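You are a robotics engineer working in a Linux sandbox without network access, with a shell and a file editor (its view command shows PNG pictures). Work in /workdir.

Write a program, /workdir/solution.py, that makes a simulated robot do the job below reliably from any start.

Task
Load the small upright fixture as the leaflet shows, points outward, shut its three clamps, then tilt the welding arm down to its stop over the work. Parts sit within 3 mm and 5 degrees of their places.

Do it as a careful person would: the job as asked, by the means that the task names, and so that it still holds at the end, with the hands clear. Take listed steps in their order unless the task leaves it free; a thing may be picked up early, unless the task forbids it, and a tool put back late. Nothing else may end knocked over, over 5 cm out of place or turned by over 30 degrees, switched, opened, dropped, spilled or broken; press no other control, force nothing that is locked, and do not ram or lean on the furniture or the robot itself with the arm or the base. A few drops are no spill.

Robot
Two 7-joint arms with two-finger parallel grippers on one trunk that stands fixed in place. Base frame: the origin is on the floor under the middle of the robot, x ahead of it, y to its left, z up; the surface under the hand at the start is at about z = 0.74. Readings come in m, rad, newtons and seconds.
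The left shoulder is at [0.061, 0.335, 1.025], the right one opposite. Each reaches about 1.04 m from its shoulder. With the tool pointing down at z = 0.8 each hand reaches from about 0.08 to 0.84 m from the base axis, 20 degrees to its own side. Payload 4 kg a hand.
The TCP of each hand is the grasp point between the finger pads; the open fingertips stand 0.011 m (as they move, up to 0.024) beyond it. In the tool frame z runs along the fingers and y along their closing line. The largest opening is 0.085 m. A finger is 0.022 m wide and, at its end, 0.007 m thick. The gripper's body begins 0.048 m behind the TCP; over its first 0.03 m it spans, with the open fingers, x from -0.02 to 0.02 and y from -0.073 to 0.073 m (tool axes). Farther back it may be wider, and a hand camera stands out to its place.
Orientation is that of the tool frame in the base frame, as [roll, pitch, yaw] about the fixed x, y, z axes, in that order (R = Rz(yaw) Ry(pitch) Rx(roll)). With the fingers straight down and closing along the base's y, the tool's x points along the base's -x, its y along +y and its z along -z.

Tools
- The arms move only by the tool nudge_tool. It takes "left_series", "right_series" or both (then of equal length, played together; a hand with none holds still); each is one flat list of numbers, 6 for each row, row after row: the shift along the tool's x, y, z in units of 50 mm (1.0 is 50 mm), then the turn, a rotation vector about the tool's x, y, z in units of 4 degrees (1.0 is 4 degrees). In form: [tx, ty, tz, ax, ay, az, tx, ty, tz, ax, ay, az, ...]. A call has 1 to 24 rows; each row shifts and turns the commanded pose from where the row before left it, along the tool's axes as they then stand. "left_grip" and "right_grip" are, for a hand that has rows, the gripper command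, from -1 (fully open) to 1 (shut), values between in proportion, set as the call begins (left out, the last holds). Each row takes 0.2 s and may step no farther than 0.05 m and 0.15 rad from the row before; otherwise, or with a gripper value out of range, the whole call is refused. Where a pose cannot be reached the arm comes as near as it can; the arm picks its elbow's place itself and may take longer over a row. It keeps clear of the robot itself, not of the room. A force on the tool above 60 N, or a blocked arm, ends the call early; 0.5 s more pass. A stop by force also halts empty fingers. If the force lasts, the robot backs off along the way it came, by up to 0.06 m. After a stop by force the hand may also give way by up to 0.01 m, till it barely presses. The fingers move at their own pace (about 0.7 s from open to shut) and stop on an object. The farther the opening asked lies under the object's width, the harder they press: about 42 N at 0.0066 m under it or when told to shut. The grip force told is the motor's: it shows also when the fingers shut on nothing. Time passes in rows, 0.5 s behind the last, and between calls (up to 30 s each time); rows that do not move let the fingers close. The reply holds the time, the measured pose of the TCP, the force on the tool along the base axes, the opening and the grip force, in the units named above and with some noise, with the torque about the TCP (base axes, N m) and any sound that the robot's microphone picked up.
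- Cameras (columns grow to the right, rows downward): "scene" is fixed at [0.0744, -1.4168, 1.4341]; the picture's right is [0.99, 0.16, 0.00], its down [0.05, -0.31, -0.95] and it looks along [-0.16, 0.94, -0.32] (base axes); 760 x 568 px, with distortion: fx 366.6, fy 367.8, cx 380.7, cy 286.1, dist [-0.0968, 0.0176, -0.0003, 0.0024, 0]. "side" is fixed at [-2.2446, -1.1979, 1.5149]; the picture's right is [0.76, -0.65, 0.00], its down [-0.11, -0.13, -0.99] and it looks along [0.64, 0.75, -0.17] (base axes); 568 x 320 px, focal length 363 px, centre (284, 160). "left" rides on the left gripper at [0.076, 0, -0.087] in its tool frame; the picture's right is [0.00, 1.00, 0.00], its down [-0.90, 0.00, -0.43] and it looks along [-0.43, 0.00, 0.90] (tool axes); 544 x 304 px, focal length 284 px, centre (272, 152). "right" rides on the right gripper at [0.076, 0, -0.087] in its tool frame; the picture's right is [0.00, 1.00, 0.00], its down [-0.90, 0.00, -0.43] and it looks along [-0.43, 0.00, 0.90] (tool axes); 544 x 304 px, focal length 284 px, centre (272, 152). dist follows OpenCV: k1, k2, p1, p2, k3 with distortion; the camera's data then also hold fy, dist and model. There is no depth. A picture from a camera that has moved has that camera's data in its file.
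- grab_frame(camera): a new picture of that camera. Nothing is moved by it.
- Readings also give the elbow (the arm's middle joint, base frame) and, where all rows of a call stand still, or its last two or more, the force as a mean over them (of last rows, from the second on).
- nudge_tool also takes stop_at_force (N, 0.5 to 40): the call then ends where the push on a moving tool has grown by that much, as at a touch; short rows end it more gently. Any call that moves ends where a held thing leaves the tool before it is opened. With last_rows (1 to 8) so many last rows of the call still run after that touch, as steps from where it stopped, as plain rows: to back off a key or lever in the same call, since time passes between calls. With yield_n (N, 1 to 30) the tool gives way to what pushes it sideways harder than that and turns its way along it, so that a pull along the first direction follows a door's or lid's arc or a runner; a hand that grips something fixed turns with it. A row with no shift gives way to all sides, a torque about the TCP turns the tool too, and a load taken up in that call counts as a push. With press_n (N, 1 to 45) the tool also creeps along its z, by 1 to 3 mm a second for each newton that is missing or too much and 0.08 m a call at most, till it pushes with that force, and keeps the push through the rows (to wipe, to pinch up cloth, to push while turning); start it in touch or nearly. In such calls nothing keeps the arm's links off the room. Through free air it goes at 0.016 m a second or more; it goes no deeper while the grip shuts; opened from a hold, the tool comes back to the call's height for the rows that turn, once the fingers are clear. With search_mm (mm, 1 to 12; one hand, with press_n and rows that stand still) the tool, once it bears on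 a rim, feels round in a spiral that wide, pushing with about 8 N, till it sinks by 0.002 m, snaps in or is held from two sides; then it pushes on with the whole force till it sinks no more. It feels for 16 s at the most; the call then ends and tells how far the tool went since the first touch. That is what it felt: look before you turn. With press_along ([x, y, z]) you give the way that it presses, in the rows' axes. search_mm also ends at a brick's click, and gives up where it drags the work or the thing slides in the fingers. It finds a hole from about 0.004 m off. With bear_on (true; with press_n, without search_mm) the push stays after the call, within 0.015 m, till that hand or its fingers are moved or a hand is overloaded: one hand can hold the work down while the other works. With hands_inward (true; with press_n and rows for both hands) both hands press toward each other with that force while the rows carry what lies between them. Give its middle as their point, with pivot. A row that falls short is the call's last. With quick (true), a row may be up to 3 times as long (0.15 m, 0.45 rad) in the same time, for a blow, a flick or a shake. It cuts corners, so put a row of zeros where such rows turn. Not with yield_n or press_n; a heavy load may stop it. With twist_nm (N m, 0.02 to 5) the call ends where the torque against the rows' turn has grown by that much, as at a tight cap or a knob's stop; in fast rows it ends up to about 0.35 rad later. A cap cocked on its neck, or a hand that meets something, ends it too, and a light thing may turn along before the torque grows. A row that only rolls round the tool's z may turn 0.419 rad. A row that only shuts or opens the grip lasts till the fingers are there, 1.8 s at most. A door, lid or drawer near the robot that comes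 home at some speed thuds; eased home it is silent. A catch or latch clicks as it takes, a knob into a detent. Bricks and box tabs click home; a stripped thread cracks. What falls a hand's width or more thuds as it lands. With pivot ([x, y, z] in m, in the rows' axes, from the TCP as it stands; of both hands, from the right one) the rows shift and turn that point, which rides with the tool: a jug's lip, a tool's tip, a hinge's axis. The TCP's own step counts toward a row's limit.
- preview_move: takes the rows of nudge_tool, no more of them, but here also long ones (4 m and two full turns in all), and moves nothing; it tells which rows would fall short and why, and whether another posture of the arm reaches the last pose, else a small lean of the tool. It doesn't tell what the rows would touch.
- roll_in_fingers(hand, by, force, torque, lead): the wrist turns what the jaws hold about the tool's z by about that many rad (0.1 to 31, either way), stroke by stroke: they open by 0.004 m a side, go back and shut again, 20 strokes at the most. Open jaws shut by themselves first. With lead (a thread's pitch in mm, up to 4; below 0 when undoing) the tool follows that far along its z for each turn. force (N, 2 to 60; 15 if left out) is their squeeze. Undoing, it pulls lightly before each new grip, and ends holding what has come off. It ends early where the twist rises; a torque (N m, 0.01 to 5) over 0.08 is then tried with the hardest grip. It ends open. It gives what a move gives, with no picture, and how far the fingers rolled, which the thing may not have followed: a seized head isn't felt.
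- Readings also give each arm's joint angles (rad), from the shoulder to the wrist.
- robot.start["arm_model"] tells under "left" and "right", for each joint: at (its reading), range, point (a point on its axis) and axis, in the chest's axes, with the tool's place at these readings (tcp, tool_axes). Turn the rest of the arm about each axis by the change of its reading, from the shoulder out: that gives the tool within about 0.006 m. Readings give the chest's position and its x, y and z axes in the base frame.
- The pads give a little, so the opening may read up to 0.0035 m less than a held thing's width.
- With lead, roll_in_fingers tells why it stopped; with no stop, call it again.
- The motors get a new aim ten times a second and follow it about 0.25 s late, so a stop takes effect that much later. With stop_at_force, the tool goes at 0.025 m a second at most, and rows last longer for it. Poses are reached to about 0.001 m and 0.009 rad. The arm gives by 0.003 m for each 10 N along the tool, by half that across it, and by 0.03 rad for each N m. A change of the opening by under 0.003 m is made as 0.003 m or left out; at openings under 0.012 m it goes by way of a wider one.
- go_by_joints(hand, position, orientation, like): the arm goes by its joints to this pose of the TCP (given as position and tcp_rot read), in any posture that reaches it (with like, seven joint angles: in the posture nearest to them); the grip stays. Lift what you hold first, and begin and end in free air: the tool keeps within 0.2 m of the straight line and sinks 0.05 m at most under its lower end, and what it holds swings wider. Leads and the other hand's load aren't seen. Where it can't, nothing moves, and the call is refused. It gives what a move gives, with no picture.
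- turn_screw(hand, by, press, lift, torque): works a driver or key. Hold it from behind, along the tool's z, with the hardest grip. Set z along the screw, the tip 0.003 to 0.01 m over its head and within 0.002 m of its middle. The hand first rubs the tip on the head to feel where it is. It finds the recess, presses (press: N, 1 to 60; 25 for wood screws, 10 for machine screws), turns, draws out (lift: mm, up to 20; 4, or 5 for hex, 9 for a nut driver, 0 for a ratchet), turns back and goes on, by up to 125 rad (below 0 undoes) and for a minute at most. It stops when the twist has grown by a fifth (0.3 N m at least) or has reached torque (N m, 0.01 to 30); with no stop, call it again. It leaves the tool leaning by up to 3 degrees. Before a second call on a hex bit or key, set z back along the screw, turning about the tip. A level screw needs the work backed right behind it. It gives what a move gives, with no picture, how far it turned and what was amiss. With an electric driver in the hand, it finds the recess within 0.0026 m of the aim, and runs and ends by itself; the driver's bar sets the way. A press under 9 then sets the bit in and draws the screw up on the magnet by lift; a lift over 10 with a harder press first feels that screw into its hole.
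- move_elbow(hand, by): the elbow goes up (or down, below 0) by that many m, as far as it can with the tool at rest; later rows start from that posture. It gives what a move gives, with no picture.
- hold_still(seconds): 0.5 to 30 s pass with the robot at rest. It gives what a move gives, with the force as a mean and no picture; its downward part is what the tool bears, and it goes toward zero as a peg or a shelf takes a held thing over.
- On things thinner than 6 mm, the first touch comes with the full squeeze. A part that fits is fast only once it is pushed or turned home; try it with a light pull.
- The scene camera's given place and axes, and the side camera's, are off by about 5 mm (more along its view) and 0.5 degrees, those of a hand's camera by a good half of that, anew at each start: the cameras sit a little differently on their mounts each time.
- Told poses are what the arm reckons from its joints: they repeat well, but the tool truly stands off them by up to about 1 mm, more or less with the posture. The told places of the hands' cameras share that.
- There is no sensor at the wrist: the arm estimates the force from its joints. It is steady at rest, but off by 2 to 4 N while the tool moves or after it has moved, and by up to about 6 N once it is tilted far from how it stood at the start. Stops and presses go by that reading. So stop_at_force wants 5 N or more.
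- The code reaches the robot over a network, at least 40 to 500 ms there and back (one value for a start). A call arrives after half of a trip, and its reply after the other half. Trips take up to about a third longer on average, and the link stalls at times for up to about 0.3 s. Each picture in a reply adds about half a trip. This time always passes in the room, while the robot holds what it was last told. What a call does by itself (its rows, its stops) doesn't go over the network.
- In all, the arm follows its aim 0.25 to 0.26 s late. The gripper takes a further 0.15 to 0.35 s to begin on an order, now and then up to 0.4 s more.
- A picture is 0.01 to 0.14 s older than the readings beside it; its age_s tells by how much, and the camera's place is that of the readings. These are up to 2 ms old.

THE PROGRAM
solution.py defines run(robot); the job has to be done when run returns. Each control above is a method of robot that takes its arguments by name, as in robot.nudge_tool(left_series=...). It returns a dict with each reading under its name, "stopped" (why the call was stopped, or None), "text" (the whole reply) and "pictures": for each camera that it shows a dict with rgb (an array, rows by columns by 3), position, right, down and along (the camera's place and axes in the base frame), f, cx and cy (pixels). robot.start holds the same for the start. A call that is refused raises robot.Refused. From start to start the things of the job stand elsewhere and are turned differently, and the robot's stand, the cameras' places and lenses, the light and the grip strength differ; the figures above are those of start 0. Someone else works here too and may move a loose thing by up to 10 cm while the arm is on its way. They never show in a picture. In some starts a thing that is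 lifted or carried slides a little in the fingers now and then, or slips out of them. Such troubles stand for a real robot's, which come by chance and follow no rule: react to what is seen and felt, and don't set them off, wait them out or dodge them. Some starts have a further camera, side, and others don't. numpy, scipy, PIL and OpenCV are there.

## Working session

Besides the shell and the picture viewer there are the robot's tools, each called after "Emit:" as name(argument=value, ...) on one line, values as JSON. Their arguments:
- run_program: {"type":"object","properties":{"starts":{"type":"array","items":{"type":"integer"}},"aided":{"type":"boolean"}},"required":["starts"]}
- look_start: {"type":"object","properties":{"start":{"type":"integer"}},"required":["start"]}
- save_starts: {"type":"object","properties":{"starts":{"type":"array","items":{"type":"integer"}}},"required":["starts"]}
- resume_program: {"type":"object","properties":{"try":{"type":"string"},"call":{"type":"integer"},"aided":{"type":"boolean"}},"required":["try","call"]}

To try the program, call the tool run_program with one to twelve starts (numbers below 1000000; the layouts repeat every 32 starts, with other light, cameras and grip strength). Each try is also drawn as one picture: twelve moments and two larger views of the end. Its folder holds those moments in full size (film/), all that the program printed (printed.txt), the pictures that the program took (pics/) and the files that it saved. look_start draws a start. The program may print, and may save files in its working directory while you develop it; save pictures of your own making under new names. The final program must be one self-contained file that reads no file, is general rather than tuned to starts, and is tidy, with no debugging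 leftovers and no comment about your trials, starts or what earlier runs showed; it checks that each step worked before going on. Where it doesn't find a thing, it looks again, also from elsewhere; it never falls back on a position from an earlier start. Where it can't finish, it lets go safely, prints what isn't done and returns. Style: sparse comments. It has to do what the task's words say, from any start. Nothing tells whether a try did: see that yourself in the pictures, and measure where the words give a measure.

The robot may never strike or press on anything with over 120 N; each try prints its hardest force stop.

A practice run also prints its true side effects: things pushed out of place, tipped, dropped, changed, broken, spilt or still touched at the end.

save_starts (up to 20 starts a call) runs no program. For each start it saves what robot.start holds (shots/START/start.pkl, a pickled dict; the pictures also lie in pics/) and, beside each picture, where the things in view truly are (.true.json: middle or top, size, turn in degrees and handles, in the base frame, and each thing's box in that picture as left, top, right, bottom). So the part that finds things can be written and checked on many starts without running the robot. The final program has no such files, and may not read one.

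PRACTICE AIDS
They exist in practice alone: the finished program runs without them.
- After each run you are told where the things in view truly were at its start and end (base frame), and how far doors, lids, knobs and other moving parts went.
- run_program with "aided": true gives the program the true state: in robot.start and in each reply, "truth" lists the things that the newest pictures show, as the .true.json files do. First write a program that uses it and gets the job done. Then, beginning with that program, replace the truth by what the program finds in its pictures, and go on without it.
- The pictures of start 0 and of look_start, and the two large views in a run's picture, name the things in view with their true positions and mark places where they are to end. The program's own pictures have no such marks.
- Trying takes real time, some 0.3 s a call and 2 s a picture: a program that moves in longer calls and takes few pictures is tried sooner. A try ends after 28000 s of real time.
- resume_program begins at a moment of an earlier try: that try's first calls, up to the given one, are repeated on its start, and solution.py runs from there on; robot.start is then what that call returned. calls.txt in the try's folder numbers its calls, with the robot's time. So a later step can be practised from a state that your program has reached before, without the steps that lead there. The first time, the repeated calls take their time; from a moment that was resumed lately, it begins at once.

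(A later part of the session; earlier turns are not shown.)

```bash
cd /workdir && cat dev/src/40_see.py dev/src/60_watch.py
```

```text
# ---------------------------------------------------------------- pictures

class View:
    """A hand camera's picture. 'nudge' corrects its place for the arm's error in this very posture."""

    def __init__(self, arm, picture):
        self.arm, self.told, self.nudge = arm, camera_pose(picture), np.zeros(6)
        self.focal, self.centre = picture['f'], np.array([picture['cx'], picture['cy']]) - 0.5
        self.width = round(arm.width)
        rgb = picture['rgb'].astype(np.float32)
        self.size = rgb.shape[1::-1]
        r, g, b = np.moveaxis(np.log(cv2.GaussianBlur(rgb, (0, 0), 0.8) + 6), 2, 0)
        self.warm, self.pink, self.light = r - b, r - 2 * g + b, g
        r, g, b = np.moveaxis(np.sqrt(rgb + 4), 2, 0) * 18
        self.channels = np.dstack([(r + g + b) / 3, r - b, g - (r + b) / 2])

    @property
    def pose(self):
        return self.arm.mean_base @ self.told @ twist(self.nudge) @ self.arm.lens

    def project(self, points):
        """Pixels of points given in the camera's frame."""
        return points[..., :2] / np.maximum(points[..., 2:], 1) * self.focal + self.centre

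    def hand_mask(self):
        return hand_mask(self.width, self.size, self.focal, tuple(self.arm.mount.round(2).ravel()))

    def cover(self, solids, grow=0):
        """The pixels that convex solids, given by their corners in the world, cover."""
        mask = np.zeros(self.size[::-1], np.uint8)
        to_camera = inv(self.pose)
        for corners in solids:
            points = carry(to_camera, corners)
            if points[:, 2].min() > 15:
                cv2.fillConvexPoly(mask, cv2.convexHull((self.project(points) * 16).astype(np.int32)), 1, shift=4)
        return cv2.dilate(mask, np.ones((2 * grow + 1, 2 * grow + 1))) > 0

    def flatten(self, image, grid, z):
        """An image laid onto the level plane at height z; zero where the picture doesn't reach."""
        points = carry(inv(self.pose), grid.level(z))
        pixels = self.project(points).clip(-9, 9999).astype(np.float32)
        return cv2.remap(image.astype(np.float32), pixels, None, cv2.INTER_LINEAR)

    def colour(self, name):
        yellow = np.minimum((-self.pink - 0.25) / 0.25, (self.warm - 0.75) / 0.3)
        red = np.minimum((self.pink - 0.4) / 0.3, (self.warm - 0.55) / 0.3)
        orange = np.minimum((self.warm - 1.1) / 0.3, (0.75 - np.abs(self.pink)) / 0.2)
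        return dict(yellow=yellow, red=red, orange=orange)[name].clip(0, 1) * ~self.hand_mask()

    def edge_samples(self, edges, to_camera, blockers, on_hand=False):
        """Points on a body's visible edges, the edges' directions and slack; all, and the blockers, in its frame."""
        eye = inv(to_camera)[:3, 3]
        ends = carry(to_camera, edges[:, :2])
        counts = (norm(np.diff(self.project(ends), axis=1)[:, 0], axis=1) / 6).clip(0, 90).astype(int)
        counts *= showing(edges, eye) & (ends[..., 2].min(1) > 15)
        k, points = spread_over(edges, counts)
        pixels = self.project(carry(to_camera, points)).round().astype(int)
        keep = ((pixels > 4) & (pixels < np.array(self.size) - 5)).all(1)
        if not on_hand:
            keep[keep] = ~self.hand_mask()[pixels[keep, 1], pixels[keep, 0]]
        if len(blockers):
            keep[keep] = ~hidden(points[keep], eye, blockers)
        return points[keep], unit(edges[k, 1] - edges[k, 0])[keep], edges[k, 4, 2][keep]

    def edge_pixels(self, points, ways, scale, reach, shade):
        """The picture's edges next to points in the camera's frame: their pixels, normals and weights."""
        pixels = self.project(points)
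        tangents = unit(self.project(points + 0.1 * ways) - pixels)
        normals = tangents[:, ::-1] * (1, -1) * scale[:, None]
        across, along = np.arange(-reach - 1, reach + 1.01, 0.25), np.linspace(-2.4, 2.4, 5)
        at = pixels[:, None, None] + across[:, None, None] * normals[:, None, None] + along[:, None] * tangents[:, None, None]
        strip = cv2.remap(self.channels, at.reshape(len(at), -1, 2).astype(np.float32), None, cv2.INTER_CUBIC,
                          borderMode=cv2.BORDER_REPLICATE).reshape(*at.shape[:3], 3).mean(2)
        slope, across = norm((strip[:, 4:] - strip[:, :-4]) * (shade, 1, 1), axis=2), across[2:-2]
        inner = slope[:, 1:-1]
        peaks = inner * ((inner >= slope[:, :-2]) & (inner > slope[:, 2:])) * np.exp(-1.2 * (across[1:-1] / reach) ** 2)
        best, rows = peaks.argmax(1) + 1, np.arange(len(at))
        a, b, c = (slope[rows, best + k] for k in (-1, 0, 1))
        offset = across[best] + (0.125 * (a - c) / np.minimum(a - 2 * b + c, -1e-6)).clip(-0.25, 0.25)
        return pixels + offset[:, None] * normals, normals / scale[:, None] ** 2, ((b - 2.5) / 9).clip(0, 1) * (peaks.max(1) > 0)

    @cached_property
    def edge_maps(self):
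        """For eight directions, how near each pixel is to a clear edge across that direction."""
        smooth = cv2.GaussianBlur(self.channels, (0, 0), 0.7) * np.float32((0.7, 1, 1))
        du, dv = (cv2.Sobel(smooth, -1, *order, scale=1 / 8) for order in ((1, 0), (0, 1)))
        ways = [(np.cos(a), np.sin(a)) for a in np.arange(8) * np.pi / 8]
        slopes, maps = [norm(du * c + dv * s, axis=2).astype(np.float32) for c, s in ways], []
        for slope, (c, s) in zip(slopes, ways):
            beside = [cv2.warpAffine(slope, np.array([[1, 0, k * c], [0, 1, k * s]]), self.size) for k in (-1, 1)]
            ridge = ((slope - 1.8) / 3.5).clip(0, 1) * (slope >= np.maximum(*beside)) * (slope > 0.9 * np.max(slopes, 0))
            maps.append(np.max([cv2.dilate(ridge, cv2.getStructuringElement(cv2.MORPH_ELLIPSE, (n, n))) * weight
                                for n, weight in ((3, 1), (5, 0.8), (7, 0.5), (9, 0.25))], 0))
        return np.array(maps)

    def scan(self, edges, poses, usable):
        """For many poses of a body in the camera's frame: the weight of its edges that the picture bears out, and of all."""
        counts = np.clip(norm(edges[:, 0] - edges[:, 1], axis=1) // 7, 0, 8).astype(int)
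        k, points = spread_over(edges, counts)
        ahead, weights = points + unit(edges[k, 1] - edges[k, 0]), 1 / (1 + 2 * edges[k, 4, 2] ** 2)
        sums = []
        for batch in np.array_split(poses, 1 + len(poses) // 2000):
            eyes = -np.einsum('nji,nj->ni', batch[:, :3, :3], batch[:, :3, 3])
            n, p = np.nonzero(showing(edges, eyes[:, None])[:, k])
            pixels, next_to = (self.project((q @ batch[:, :3, :3].transpose(0, 2, 1))[n, p] + batch[n, :3, 3])
                               for q in (points, ahead))
            u, v = pixels.round().clip(0, np.array(self.size) - 1).astype(int).T
            weight = weights[p] * usable[v, u] * (np.abs(pixels - self.centre) < self.centre - 3).all(1)
            way = (np.arctan2(*(next_to - pixels).T[::-1]) * 8 / np.pi + 4).round().astype(int) % 8
            sums.append([np.bincount(n, w, len(batch)) for w in (weight * self.edge_maps[way, v, u], weight)])
        return np.concatenate(sums, 1)


def showing(edges, eye):
    facing = (edges[:, 2:4] * (eye - edges[:, 0])[..., None, :]).sum(-1) > 0
    return np.where(facing.all(-1), edges[:, 4, 1], facing.any(-1) * edges[:, 4, 0]) > 0


def spread_over(edges, counts):
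    """So many points along each edge, and the edge of each."""
    k = np.repeat(np.arange(len(edges)), counts)
    along = (np.arange(len(k)) - np.repeat(np.cumsum(counts) - counts, counts) + 0.5) / counts[k]
    return k, edges[k, 0] + along[:, None] * (edges[k, 1] - edges[k, 0])


def leaders(poses, scores, points, count, distance=4.):
    """The best scored poses that differ in where they put some points."""
    order, best = np.argsort(-scores)[:4000], []
    places = points @ poses[order, :3, :3].transpose(0, 2, 1) + poses[order, None, :3, 3]
    while len(order) and len(best) < count:
        best.append(poses[order[0]])
        far = norm(places - places[0], axis=2).max(1) > distance
        order, places = order[far], places[far]
    return best


@lru_cache(None)
def hand_mask(width, size, focal, mount):
    mount = np.reshape(mount, (4, 4))
    u, v = np.meshgrid(*[(np.arange(0, n, 4) + 2 - n / 2) / focal for n in size])
    rays = carry(mount, 300 * np.stack([u.ravel(), v.ravel(), np.ones(u.size)], 1))
    mask = hidden(rays, mount[:3, 3], hand_boxes(width)[:12], -2.5).reshape(u.shape).astype(np.uint8)
    return cv2.dilate(cv2.resize(mask, size, interpolation=cv2.INTER_NEAREST), np.ones((7, 7))) > 0


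class Grid:
    def __init__(self, x0, x1, y0, y1, cell):
        self.origin, self.cell = np.array([x0, y0], float), cell
        self.points = np.moveaxis(np.mgrid[x0:x1:cell, y0:y1:cell], 0, 2).astype(float)
        self.shape = self.points.shape[:2]

    def level(self, z):
        return np.dstack([self.points, np.full(self.shape, z)])

    def index(self, points):
        cells = ((np.asarray(points)[..., :2] - self.origin) / self.cell).round().astype(int)
        return tuple(np.moveaxis(cells.clip(0, np.array(self.shape) - 1), -1, 0))


class Sighting:
    """A body in a view. place(x) gives its pose in the camera's frame for the unknowns x."""

    def __init__(self, view, edges, place, blockers=(), shade=1., on_hand=False):
        self.view, self.edges, self.place = view, edges, place
        self.blockers, self.shade, self.on_hand = blockers, shade, on_hand
        self.count = self.weight = self.support = 0

    def measure(self, x, reach):
        pose = self.place(x)
        self.points, ways, slack = self.view.edge_samples(self.edges, pose, self.blockers, self.on_hand)
        self.count, seen = len(self.points), carry(pose, self.points)
        self.scale = np.hypot(1, slack * self.view.focal / seen[:, 2])
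        self.weight = np.sum(self.scale ** -2)
        if self.count:
            self.found = self.view.edge_pixels(seen, ways @ pose[:3, :3].T, self.scale, reach, self.shade)

    def misses(self, x):
        return ((self.view.project(carry(self.place(x), self.points)) - self.found[0]) * self.found[1]).sum(1)


def align(sightings, spread, reaches, x=None):
    """Fits the unknowns, which are expected within spread of zero, to the pictures' edges."""
    spread = np.array(spread, float)
    x = np.zeros(len(spread)) if x is None else np.array(x, float)
    for reach in reaches:
        for sighting in sightings:
            sighting.measure(x, reach)
        seen = [s for s in sightings if s.count]
        if not seen:
            break
        weights = np.concatenate([s.found[2] for s in seen])
        miss = np.concatenate([s.misses(x) for s in seen])
        slopes = np.stack([np.concatenate([s.misses(x + 0.01 * e) for s in seen]) - miss for e in np.eye(len(x))], 1) / 0.01
        step = np.zeros(len(x))
        for softness in (0.5, 0.35, 0.25, 0.25):
            weighted = slopes.T * weights / (1 + ((miss + slopes @ step) / (softness * reach)) ** 2)
            step = -np.linalg.solve(weighted @ slopes + np.diag(spread ** -2), weighted @ miss + x / spread ** 2)
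        x += step
        for s in seen:
            s.support = np.average(np.minimum(2 * s.found[2], 1) * (np.abs(s.misses(x)) < 0.9), weights=s.scale ** -2)
    return x


def support(sightings):
    return sum(s.support * s.weight for s in sightings) / max(1, sum(s.weight for s in sightings))


class Match:
    """A fitted pose. support is the share of its edges that the pictures bear out; evidence also grows with their length."""

    def __init__(self, pose, sightings):
        self.pose, self.support, self.weight = pose, support(sightings), sum(s.weight for s in sightings)
        self.evidence = self.weight * (self.support - 0.5)


def spot_fixture(views, levers):
    """The fixture's likeliest pose in the world as it is assumed so far, and its score from 0 to 1."""
    grid, pad = Grid(-480, 560, -800, 800, 4), 45
    marks = [('yellow', carry(bar, (0, k, 0))[:2], 33, 1) for bar in BARS for k in (-0.6, 0, 0.6)]
    marks += [('yellow', (13, y), 84, 1) for y in (-20, 0, 20)] + [('yellow', (0, y), 33, -3) for y in (-NEST_Y, NEST_Y)]
    marks += [('yellow', (13, y), z, 1.5) for y in (-60, 60) for z in (140, 170)]
    marks += [('red', lever.grip(0)[:2], round(lever.grip(0)[2]), 4) for lever in levers] + [('orange', (125, 8), 293, 3)]
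    layers = {}
    for colour, z in {(m[0], m[2]) for m in marks}:
        layer = np.max([view.flatten(view.colour(colour), grid, z) for view in views], 0)
        layers[colour, z] = cv2.GaussianBlur(cv2.dilate(layer, np.ones((3, 3))), (0, 0), 0.8)
    best = (-1, None)
    for yaw in range(-90, 91, 3):
        score = 0
        for colour, point, z, weight in marks:
            i, j = pad + (turn(z=yaw)[:2, :2] @ point / grid.cell).round().astype(int)
            score = score + weight * layers[colour, z][i:i - 2 * pad, j:j - 2 * pad]
        i, j = np.unravel_index(score.argmax(), score.shape)
        if score[i, j] > best[0]:
            best = (score[i, j], shift(*grid.points[i + pad, j + pad]) @ turn(z=yaw))
    return best[1], best[0] / sum(m[3] for m in marks if m[3] > 0)
# ---------------------------------------------------------------- finding things

BENCH_GRID = Grid(-260, 460, -380, 500, 2)


class Watch(Cell):
    """Keeps the model of the cell in step with what the hand cameras show."""

    def __init__(self, robot):
        super().__init__(robot)
        self.free, self.arms_in_use = None, []

    def snap(self, arm):
        arm.rest()
        view = View(arm, arm.call('grab_frame', camera=arm.name)['pictures'][arm.name])
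        keep_shot(self, view)  # DEV
        if arm.calibrated:
            self.register(view)
        return view

    def blockers(self, but=None):
        loads = [arm.load.boxes() for arm in self.arms if arm.load not in (None, but)]
        return np.concatenate([self.things([but]), *loads])

    def calibrate(self, arm, views):
        """Fits the fixture's place and the camera's seat on the gripper to views of the fixture and the fingers."""
        def fixture(x, k):
            return inv(twist(x) @ arm.mean_base @ views[k].told @ twist(x[12 + 6 * k:]) @ twist(x[6:]))

        fingers = [Sighting(view, PAD_EDGES, lambda x: inv(arm.mount @ twist(x[6:])), on_hand=True) for view in views]
        sightings = fingers + [Sighting(view, FIXTURE_EDGES, lambda x, k=k: fixture(x, k), self.blockers())
                               for k, view in enumerate(views)]
        spread = np.r_[15, 15, 1.5, 0.08, 0.08, 3, 3, 3, 5, 0.4, 0.4, 0.4, (0.3, 0.3, 0.3, 0.05, 0.05, 0.05) * len(views)]
        seats = []
        for seat in itertools.product((0, -4, 4), (0, -4, 4), (0, -6, 6, -12, 12)):
            x = align(fingers[:1], spread[:12], (6, 4, 2.5, 1.5), np.r_[np.zeros(6), seat, 0, 0, 0])
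            seats.append((fingers[0].support, np.pad(x, (0, 6 * len(views)))))
        quality, x = 0, max(seats, key=lambda item: item[0])[1]
        for attempt in range(10):
            guess = x + bool(attempt) * self.random.normal(0, np.minimum(spread, 5)) * (np.arange(len(x)) < 6)
            guess = align(sightings, spread, (12, 9, 7, 6, 5, 4, 3, 2, 1.5, 1.5), guess)
            if support(sightings) > quality:
                quality, x = support(sightings), guess
            if quality > 0.82 or quality > 0.72 and attempt > 2:
                break
        log('calibrate', arm.name, attempt, round(quality, 2), x[:6], x[6:12], [(s.count, round(s.support, 2)) for s in sightings])  # DEV
        if quality > 0.6:
            arm.base = arm.mean_base = twist(x) @ arm.mean_base
            arm.lens, arm.calibrated = twist(x[6:]), True
            for k, view in enumerate(views):
                view.nudge = x[12 + 6 * k:][:6]
            arm.wood = np.median([self.wood_colour(view) for view in views])
            if not self.other(arm).calibrated:
                self.other(arm).base = self.other(arm).mean_base = arm.base

    def register(self, view):
        """Takes up the arm's small error in its present posture from the fixture's edges."""
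        arm = view.arm
        sighting = Sighting(view, FIXTURE_EDGES, lambda x: inv(arm.mean_base @ view.told @ twist(x) @ arm.lens), self.blockers())
        x = align([sighting], (0.8, 0.8, 0.8, 0.12, 0.12, 0.12), (3, 2, 1.5))
        log('register', x, sighting.count, round(sighting.support, 2))  # DEV
        if sighting.count > 40 and sighting.support > 0.35:
            view.nudge = x
        arm.base = arm.mean_base @ view.told @ twist(view.nudge) @ inv(view.told)

    def open_pixels(self, view, but=None):
        """The pixels in which neither the hand nor the fixture or a part in it stands."""
        fixed = [t.boxes() for t in (*self.clamps, self.welder, *self.parts) if t is not but and getattr(t, 'slot', True)]
        return ~view.hand_mask() & ~view.cover([carry(b, CORNERS) for b in np.concatenate([FIXTURE, *fixed])], 2)

    def wood_colour(self, view):
        bench = view.cover([carry(shift(x, y), square(30, 0)) for x in range(-130, 200, 60) for y in range(-250, 320, 60)])
        return np.percentile(view.warm[bench & self.open_pixels(view)], 60)

    def metal(self, view, but=None):
        """1 where a picture shows bare metal, -1 where it shows the bench, 0 where it cannot tell."""
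        return ((view.arm.wood - 0.25 - view.warm) / 0.1).clip(-1, 1) * self.open_pixels(view, but)

    @staticmethod
    def outline_match(kind, pose, views, metal):
        """How well a lying part's top shows as metal with bench around it, 1 at best; its sides mirror the bench."""
        solids = [carry(pose, solid) for solid in kind.solids]
        top = solids[0][solids[0][:, 2] > solids[0][:, 2].max() - 1]
        inside = np.concatenate([e[view.cover([top])] for view, e in zip(views, metal)])
        around = np.concatenate([e[view.cover(solids, 4) & ~view.cover(solids, 1)] for view, e in zip(views, metal)])
        return (inside.sum() / max(np.count_nonzero(inside), 30) - around.sum() / max(np.count_nonzero(around), 30)) / 2

    def fit_part(self, part, pose, views, spread, reaches, shade=0.3):
        """Refines a part's pose; spread is along and about the world's axes at the part's middle."""
        middle = carry(pose, part.kind.middle)

        def moved(x):
            return about(middle, twist(x)) @ pose

        def place(x, view):
            return inv(view.pose) @ moved(x)

        blockers = np.concatenate([inv(pose) @ self.blockers(part), part.kind.shades])
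        sightings = [Sighting(view, part.kind.edges, lambda x, view=view: place(x, view), blockers, shade) for view in views]
        x = align(sightings, spread, reaches)
        return Match(moved(x), sightings)

    @staticmethod
    def hull(views, metal, height):
        """A map of the bench at some height: 1 where the views show metal, -1 where they show the bench."""
        layers = np.array([view.flatten(e, BENCH_GRID, height) for view, e in zip(views, metal)])
        return (layers.sum(0) / np.maximum((np.abs(layers) > 0.05).sum(0), 1)).astype(np.float32)

    @staticmethod
    def footprints(hull, length, width, count=6):
        """The best places for a rectangle of metal with bench around it."""
        cell, size = BENCH_GRID.cell, 580
        found = []
        for yaw in range(0, 90 if length == width else 180, 4):
            warp = cv2.getRotationMatrix2D((hull.shape[1] / 2, hull.shape[0] / 2), -yaw, 1)
            warp[:, 2] += size / 2 - np.array(hull.shape[::-1]) / 2
            turned = cv2.warpAffine(hull, warp, (size, size))

            def total(image, margin):
                return cv2.boxFilter(image, -1, ((width + margin) // cell | 1, (length + margin) // cell | 1), normalize=False)

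            known = (np.abs(turned) > 0.05).astype(np.float32)
            area = length * width / cell ** 2
            inside = total(turned, -3) / np.maximum(total(known, -3), 0.5 * area)
            around = (total(turned, 14) - total(turned, 2)) / np.maximum(total(known, 14) - total(known, 2), (length + width) * 1.5)
            score = (inside - around) / 2
            for i, j in np.argwhere((score > 0.62) & (score == cv2.dilate(score, np.ones((9, 9))))):
                column, row = cv2.invertAffineTransform(warp) @ (j, i, 1)
                found.append((score[i, j], BENCH_GRID.origin + cell * np.array([row, column]), yaw))
        best = []
        for score, place, yaw in sorted(found, key=lambda item: -item[0]):
            if len(best) < count and on_bench(place) and all(norm(place - pose[:2, 3]) > 30 for pose in best):
                best.append(shift(*place) @ turn(z=yaw))
        return best

    def find_lying(self, views, kinds):
        """Parts of these kinds that the views show lying on the bench, the surest first."""
        metal, found = [self.metal(view) for view in views], []
        for kind in kinds:
            probe = Part(kind, np.eye(4))
            length, width, height = np.ptp(carry(kind.rests[0], kind.solids[0]), axis=0).round().astype(int)
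            for place in self.footprints(self.hull(views, metal, height), length - 12 * (kind is UPRIGHT), width):
                poses = [place @ rest for rest in kind.rests]
                fits = [self.fit_part(probe, pose, views, (8, 8, 0.3, 0.2, 0.2, 5), (6, 4, 2.5, 1.5)) for pose in poses]
                rated = [(self.outline_match(kind, fit.pose, views, metal), fit) for fit in fits]
                outline, fit = max(rated, key=lambda r: r[0] + 0.3 * r[1].support)
                log('   cand', kind.name, pp(fit.pose), [(round(r[0], 2), round(r[1].support, 2)) for r in rated], round(fit.weight))  # DEV
                if outline > 0.7 and fit.support > 0.35 and fit.weight > 9:
                    found.append((outline + 0.3 * fit.support, Part(kind, fit.pose)))
        return [part for _, part in sorted(found, key=lambda item: -item[0])]
```

```bash
cd /workdir && cat dev/src/50_plan.py
```

```text
# ---------------------------------------------------------------- getting about

RING = [(150, -240), (-10, -240), (-130, -210), (-130, -90), (-130, 90), (-130, 210), (-10, 240), (150, 240)]
FLOOR = 36
Route = namedtuple('Route', 'cost strain poses')


def polar(points):
    """Points on the bench as complex numbers round the fixture, with angle 0 in front of it."""
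    return 40 - points[..., 0] + 1j * points[..., 1]


def roundabout(a, b):
    """About how far it is between points on the bench, going round the front of the fixture."""
    a, b = polar(a), polar(b)
    return np.hypot(abs(a) - abs(b), (abs(a) + abs(b)) / 2 * (np.angle(a) - np.angle(b)))


class Lattice:
    """Stations between two tool poses: a point of the tool (x, y, z), its spin about an axis and its share of the tilt."""

    def __init__(self, start, goal, point, axis):
        self.point, self.axis, self.axes = point, np.array(axis, float), Rotation.from_matrix(start[:3, :3])
        whole = Rotation.from_matrix(goal[:3, :3]) * self.axes.inv()
        *vector, scalar = whole.as_quat(canonical=True)
        spin = 2 * np.degrees(np.arctan2(self.axis @ vector, scalar))
        self.tilt = (whole * Rotation.from_rotvec(-spin * self.axis, degrees=True)).as_rotvec(degrees=True)
        self.turns = [(spin, 1)] + [(spin - 360 * np.sign(spin), 1)] * bool(abs(spin) > 40)
        a, self.goal = tuple(carry(start, point)), tuple(carry(goal, point))
        self.start, self.lean = (*a, 0, 0), norm(self.tilt)
        self.places = {a[:2], self.goal[:2], *RING, *((min(x, p[0]), p[1]) for p in (a, self.goal) for x in (-85, -130))}
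        low, high = sorted((a[2], self.goal[2]))
        self.levels = {low, high, *(z for z in low + np.array((25, 60, 115, 190, 280, 390)) if abs(z - high) > 12 and z < 520)}

    def next_to(self, here):
        points = [(*p, here[2]) for p in self.places] + [(*here[:2], z) for z in self.levels] + [self.goal]
        return {point + turned for point in points for turned in [here[3:]] + self.turns * (not here[4])} - {here}

    def length(self, a, b):
        return math.hypot(math.dist(a[:3], b[:3]), 2 * (b[3] - a[3]), 2 * self.lean * (b[4] - a[4]))

    def left(self, here):
        return self.length(here, self.goal + (here[3:] if here[4] else self.turns[0]))

    def sketch(self, turned):
        """A rough route round the front of the fixture."""
        a, b = (np.angle(polar(np.array(p))) for p in (self.start, self.goal))
        ring = [p for p in RING if min(a, b) + 0.2 < np.angle(polar(np.array(p))) < max(a, b) - 0.2][::1 if a < b else -1]
        points = [self.start[:3], *((*p, max(self.start[2], self.goal[2])) for p in ring), self.goal]
        stations = np.c_[points, np.linspace((0, 0), turned, len(points))]
        return [pose for a, b in zip(stations, stations[1:]) for pose in self.poses(a, b, 999, 45)[1:]]

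    def poses(self, a, b, step, angle):
        count = max(math.dist(a[:3], b[:3]) / step, math.hypot(b[3] - a[3], self.lean * (b[4] - a[4])) / angle)
        x = np.linspace(a, b, 2 + int(count))
        axes = (Rotation.from_rotvec(x[:, 4:] * self.tilt, degrees=True)
                * Rotation.from_rotvec(x[:, 3:4] * self.axis, degrees=True) * self.axes).as_matrix()
        poses = np.tile(np.eye(4), (len(x), 1, 1))
        poses[:, :3, :3], poses[:, :3, 3] = axes, x[:, :3] - axes @ self.point
        return poses


class Cell:
    """The two arms and what is in their way. One arm works at a time, the other waits at its side."""

    def __init__(self, robot):
        readings = dict(robot.start)
        self.robot = robot
        self.arms = [Arm(robot, name, readings) for name in ('right', 'left')]
        self.clamps, self.welder = clamp_levers(), welding_arm()
        self.parts, self.clutter, self.floor = [], np.zeros((0, 4, 4)), FLOOR
        self.random = np.random.default_rng(0)

    def other(self, arm):
        return self.arms[arm is self.arms[0]]

    def things(self, but=()):
        held = [arm.load for arm in self.arms]
        movable = [t for t in (*self.clamps, self.welder, *self.parts) if t not in but and t not in held]
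        return np.concatenate([FIXTURE] + [thing.boxes() for thing in movable])

    def obstacles(self, but=()):
        return np.concatenate([self.things(but), LEAFLETS, self.clutter, [BENCH]])

    def surroundings(self, arm, planning=False, but=()):
        """The obstacles, the stand and, unless it is yet to make way, the other arm."""
        boxes, other = [self.obstacles(but), arm.base @ STAND], self.other(arm)
        if other.parked or not planning:
            tools, links = other.links(other.joints[None])
            boxes += [links[0], tools[0] @ other.boxes()]
        return np.concatenate(boxes)

    @staticmethod
    def strain(arm, q, poses, obstacles):
        """How awkward it is to follow dense poses from each posture in q (infinite if impossible), and the last postures."""
        paths, miss = arm.chain.follow(q, inv(arm.base) @ poses)
        margin = arm.chain.margin(paths).min(1)
        bend, flex = paths[..., 3].min(1), np.abs(paths[..., 5]).min(1)
        jerk = np.abs(np.diff(paths, axis=1, prepend=q[:, None])).max((1, 2))
        cost = 6 * np.maximum(0, 0.35 - margin) + 4 * np.maximum(0, 0.6 - bend) + 2 * np.maximum(0, 0.3 - flex)
        cost[(miss > 0.004) | (margin < 0.05) | (bend < 0.3) | (jerk > 0.6)] = np.inf
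        able = np.flatnonzero(np.isfinite(cost))
        if len(able):
            links = arm.links(paths[able, ::-2].reshape(-1, 7))[1].reshape(len(able), -1, 2, 4, 4)
            gap, droop = gaps(links, obstacles, 50), unit(links[:, :, 1, :3, 2])[..., 2].max(1)
            cost[able] += np.where(gap < 10, np.inf, (50 - gap) / 40 + np.maximum(0, droop - 0.3))
        return cost, paths[:, -1]

    @staticmethod
    def in_reach(arm, poses):
        span = arm.chain.span(inv(arm.base) @ poses)
        return (255 < span.min() and span.max() < 727
                and gaps(poses[:, None] @ hand_boxes(40), arm.base @ STAND, 15).min() >= 14)

    def postures(self, arm, path, planning=False):
        """Postures from which the arm can follow a path, the best first, with their costs."""
        poses = dense(path, 45, 10)
        q = arm.chain.postures(inv(arm.base) @ poses[0]) if self.in_reach(arm, poses) else ()
        if not len(q):
            return []
        cost = self.strain(arm, q, poses, self.surroundings(arm, planning))[0] + 0.08 * np.abs(q - arm.joints).sum(1)
        cost += 0.6 * (np.abs(q[:, [0, 2]]) > 1.8).any(1) + 0.2 * np.abs(q[:, 2])
        return [(cost[k], q[k]) for k in np.argsort(cost) if np.isfinite(cost[k])]

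    def route(self, arm, q, start, path, part=None, hold=None, planning=False):
        """The best way from a pose, held in one of the postures q, to a path that the arm can then follow.
        A part is carried low, over the bare bench and away from its brink, in case it should fall."""
        loaded, obstacles, things = part is not None, self.surroundings(arm, planning, [part]), self.obstacles([part])[:-1]
        if loaded:
            boxes = np.concatenate([hand_boxes(round(part.kind.width)), hold @ part.kind.boxes])
            lattice = Lattice(start, path[0], carry(hold, part.kind.middle), (0, 0, 1))
        else:
            boxes, lattice = arm.boxes(), Lattice(start, path[0], np.zeros(3), start[:3, 2])
        least = min(4, gaps(np.array([start, path[0]])[:, None] @ boxes, obstacles, 9).min() - 1)

        def blocked(poses):
            return not self.in_reach(arm, poses) or gaps(poses[:, None] @ boxes, obstacles, least + 1).min() < least

        @lru_cache(None)
        def barred(station):
            return blocked(lattice.poses(station, station, 1, 1)[1:])

        def hazard(a, b):
            if blocked(lattice.poses(a, b, 45, 10)[1:]):
                return np.inf
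            poses = lattice.poses(a, b, 10, 3)
            swept = poses[:, None] @ boxes
            gap, low = gaps(swept, obstacles, 22), lowest(swept)
            rate = 10 * (1 - gap / 22) ** 2 + np.maximum(0, self.floor - low) / 3 * (a[:2] != b[:2])
            if loaded:
                middles = poses @ (*lattice.point, 1)
                under = gaps(rod(middles[:, :3], middles[:, :3] * (1, 1, 0), 25), things, 20)
                rate += low / 60 + (20 - under.clip(0)) / 10 + np.maximum(0, 70 - brink(middles)).clip(0, 100) / 15
            return np.inf if gap.min() < least else rate.mean()

        order, reached, checks = itertools.count(), set(), 0
        heap = [(0, next(order), 0, [lattice.start], q, np.zeros(len(q)), 'reached')]
        while heap and checks < 2500:
            total, _, cost, way, q, strain, stage = heapq.heappop(heap)
            here, steps = way[-1], []
            if stage == 'done':
                legs = [lattice.poses(a, b, 9999, 20)[1:] for a, b in zip(way, way[1:])]
                return Route(total, strain.min(), [start, *np.concatenate(legs)])
            if here in reached or stage == 'guessed' and barred(here):
                continue
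            if stage == 'guessed':
                checks += 1
                cost += lattice.length(*way[-2:]) * (1 + hazard(*way[-2:])) / 400 + 0.05
                if np.isfinite(cost):
                    more, q = self.strain(arm, q, lattice.poses(*way[-2:], 45, 10)[1:], obstacles)
                    steps, checks = [(q, np.maximum(strain, more), 'reached')], checks + 8
            elif here[:3] == lattice.goal and here[4]:
                reached.add(here)
                ahead, q = self.strain(arm, q, dense(path, 45, 10), obstacles)
                cost, steps = cost + strain.min() / 2, [(q, ahead, 'done')]
            else:
                reached.add(here)
                for there in lattice.next_to(here) - reached:
                    guess = (lattice.length(here, there) * (1 + loaded * here[2] / 100) + (2 + loaded) * lattice.left(there)) / 400
                    heapq.heappush(heap, (cost + guess + strain.min(), next(order), cost, way + [there], q, strain, 'guessed'))
            for q, strain, stage in steps:
                able = np.isfinite(strain)
                if able.any():
                    total = cost + strain.min() + (2 + loaded) * lattice.left(here) / 400
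                    heapq.heappush(heap, (total, next(order), cost, way, q[able], strain[able], stage))
        return None

    def drive(self, arm, poses):
        """Follows some poses, feeling its way wherever they run close to something."""
        obstacles, near = (self.obstacles()[:-1], 10) if arm.load is None else (self.obstacles(), 14)
        legs = [(b, gaps(dense([a, b], 10, 3)[:, None] @ arm.boxes(), obstacles, 15).min() < near)
                for a, b in zip(poses, poses[1:]) if max(apart(a, b)) > 0.1]
        for tight, group in itertools.groupby(legs, key=lambda leg: leg[1]):
            path = [pose for pose, _ in group]
            if tight:
                arm.go(path, step=10, touch=16)
            else:
                arm.go(path, step=32 if arm.load is None else 20)

    def travel(self, arm, path):
        """Brings the tool to the start of a path, in a posture that can follow it."""
        self.park(self.other(arm))
        self.arrive(arm, path)

    def arrive(self, arm, path):
        for _ in range(6):
            postures = [] if arm.load else self.postures(arm, path)
            route = (postures or arm.load) and self.route(arm, arm.joints[None], arm.tool, path, arm.load, arm.hold)
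            log('   route', route and (round(route.cost, 2), round(route.strain, 2), len(route.poses)), postures and round(postures[0][0], 2))  # DEV
            swing = postures and (not route or route.strain > postures[0][0] + 1) and self.swing_over(arm, path, postures)
            if swing:
                way_out, stops, way_in = swing
                self.drive(arm, way_out)
                if all(arm.swing(stop) for stop in stops):
                    return self.drive(arm, way_in)
            elif route:
                return self.drive(arm, route.poses)
            else:
                break
        raise NoWay('no way to the next pose')

    def exits(self, arm, q, pose, obstacles):
        """Ways from a pose, held in posture q, out into free air, and the postures at their ends; short ones first."""
        boxes = arm.boxes()
        least = min(4, gaps((pose @ boxes)[None], obstacles, 9)[0] - 1)
        margin = min(0.05, arm.chain.margin(q) - 0.02)
        links = min(10, gaps(arm.links(q[None])[1], obstacles, 15)[0] - 3)
        heap, seen, found = [(0, 0, 0, [pose], q)], set(), []
        while heap and len(seen) < 900:
            _, _, cost, way, q = heapq.heappop(heap)
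            here = way[-1]
            if gaps((here @ boxes)[None], obstacles, 30)[0] >= 29 and all(apart(here, end)[0] > 70 for end in found):
                found.append(here)
                yield straightened(way), q
            steps = [shift(*d) for d in (*np.eye(3) * 25, *np.eye(3)[:2] * -25, here[:3, 2] * -25)]
            if here[2, 2] > -0.97:
                steps.append(about(here[:3, 3], turn(*10 * unit(np.cross(here[:3, 2], (0, 0, -1))))))
            for step in steps:
                poses = dense([here, step @ here], 7, 2.6)[1:]
                key = (*(poses[-1, :3, 3] / 15).round(), round(20 * poses[-1, 2, 2]))
                gap = gaps(poses[:, None] @ boxes, obstacles, 30) if key not in seen else None
                if gap is None or gap.min() < least or not self.in_reach(arm, poses[-1:]):
                    continue
                seen.add(key)
                path, miss = arm.chain.follow(q[None], inv(arm.base) @ poses[1::2])
                end = path[:, -1]
                if miss[0] < 0.004 and arm.chain.margin(end)[0] > margin and gaps(arm.links(end)[1], obstacles, 15)[0] > links:
                    total = cost + 1 + 2 * np.mean((1 - gap / 30) ** 3)
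                    heapq.heappush(heap, (total + (30 - gap[-1]) / 8, len(seen), total, way + [poses[-1]], end[0]))

    def swing_over(self, arm, path, postures):
        """A change of posture: the way out into free air, the stops for the joints, and the way in to the path."""
        obstacles = self.surroundings(arm)
        ways_out = list(itertools.islice(self.exits(arm, arm.joints, arm.tool, obstacles), 3))
        for _, posture in postures[:5]:
            for way_in, goal in itertools.islice(self.exits(arm, posture, path[0], obstacles), 2):
                for way_out, q in ways_out:
                    stops = self.joint_path(arm, q, goal, obstacles)
                    if stops is not None:
                        return way_out, stops, way_in[::-1]
        return None

    def joint_path(self, arm, start, goal, obstacles):
        """Stops along a free way in joint space: two random trees grow toward each other, then corners are cut."""
        def line(a, b, step):
            return np.linspace(a, b, 2 + int((np.abs(b - a) * (1, 1, 1, 1, 1, 1, 0.4)).max() / step))

        def clearance(q):
            tools, links = arm.links(q)
            ahead = 100 + (inv(arm.base) @ tools)[:, 0, 3]
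            refused = np.min([np.full(len(q), 45.), *(60 * norm(q - bad, axis=1) for bad in arm.refused)], 0)
            return np.min([gaps(tools[:, None] @ arm.boxes(), obstacles, 45), gaps(links, obstacles, 20) + 20, ahead, refused], 0)

        ends = np.array([start, goal])
        at_ends = np.maximum(clearance(ends) - 6, (-99, 10))

        def free(a, b):
            for q in (line(a, b, 0.3), line(a, b, 0.04)):
                needed = (at_ends + 30 * norm(q[:, None] - ends, axis=2)).min(1).clip(None, 35)
                if (clearance(q) < needed).any():
                    return False
            return True

        def split(a, b):
            points = arm.links(np.linspace(a, b, 7))[0][:, :3, 3]
            bow = norm(points - np.linspace(points[0], points[-1], 7), axis=1).max()
            return [b] if bow < 35 and len(line(a, b, 0.9)) < 3 else split(a, (a + b) / 2) + split((a + b) / 2, b)

        trees, stops = [[[start]], [[goal]]], [start, goal] if free(start, goal) else None
        for attempt in range(160 if stops is None and free(goal, goal) else 0):
            grown, other = trees[attempt % 2], trees[1 - attempt % 2]
            aim = start + self.random.random() * (goal - start) + self.random.normal(0, 0.25 + attempt / 200, 7)
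            aim = np.clip(aim, arm.chain.range[:, 0] + 0.15, arm.chain.range[:, 1] - 0.15)
            branch = min(grown, key=lambda b: norm(b[-1] - aim))
            q = branch[-1] + (aim - branch[-1]) * min(1, 1.2 / norm(aim - branch[-1]))
            if free(branch[-1], q):
                grown.append(branch + [q])
                facing = min(other, key=lambda b: norm(b[-1] - q))
                if free(q, facing[-1]):
                    stops = (grown[-1] + facing[::-1])[::1 - 2 * (attempt % 2)]
                    break
        if stops is None:
            return None
        path = [start]
        while len(stops) > 1:
            stops = stops[next(k for k in range(len(stops) - 1, 0, -1) if k == 1 or free(stops[0], stops[k])):]
            path += split(path[-1], stops[0])
        return path[1:]

    def park(self, arm):
        if not arm.parked:
            self.arrive(arm, [arm.base @ shift(230, arm.side * 680, 1200) @ turn(z=arm.side * 35) @ DOWN])
            arm.parked = True
```

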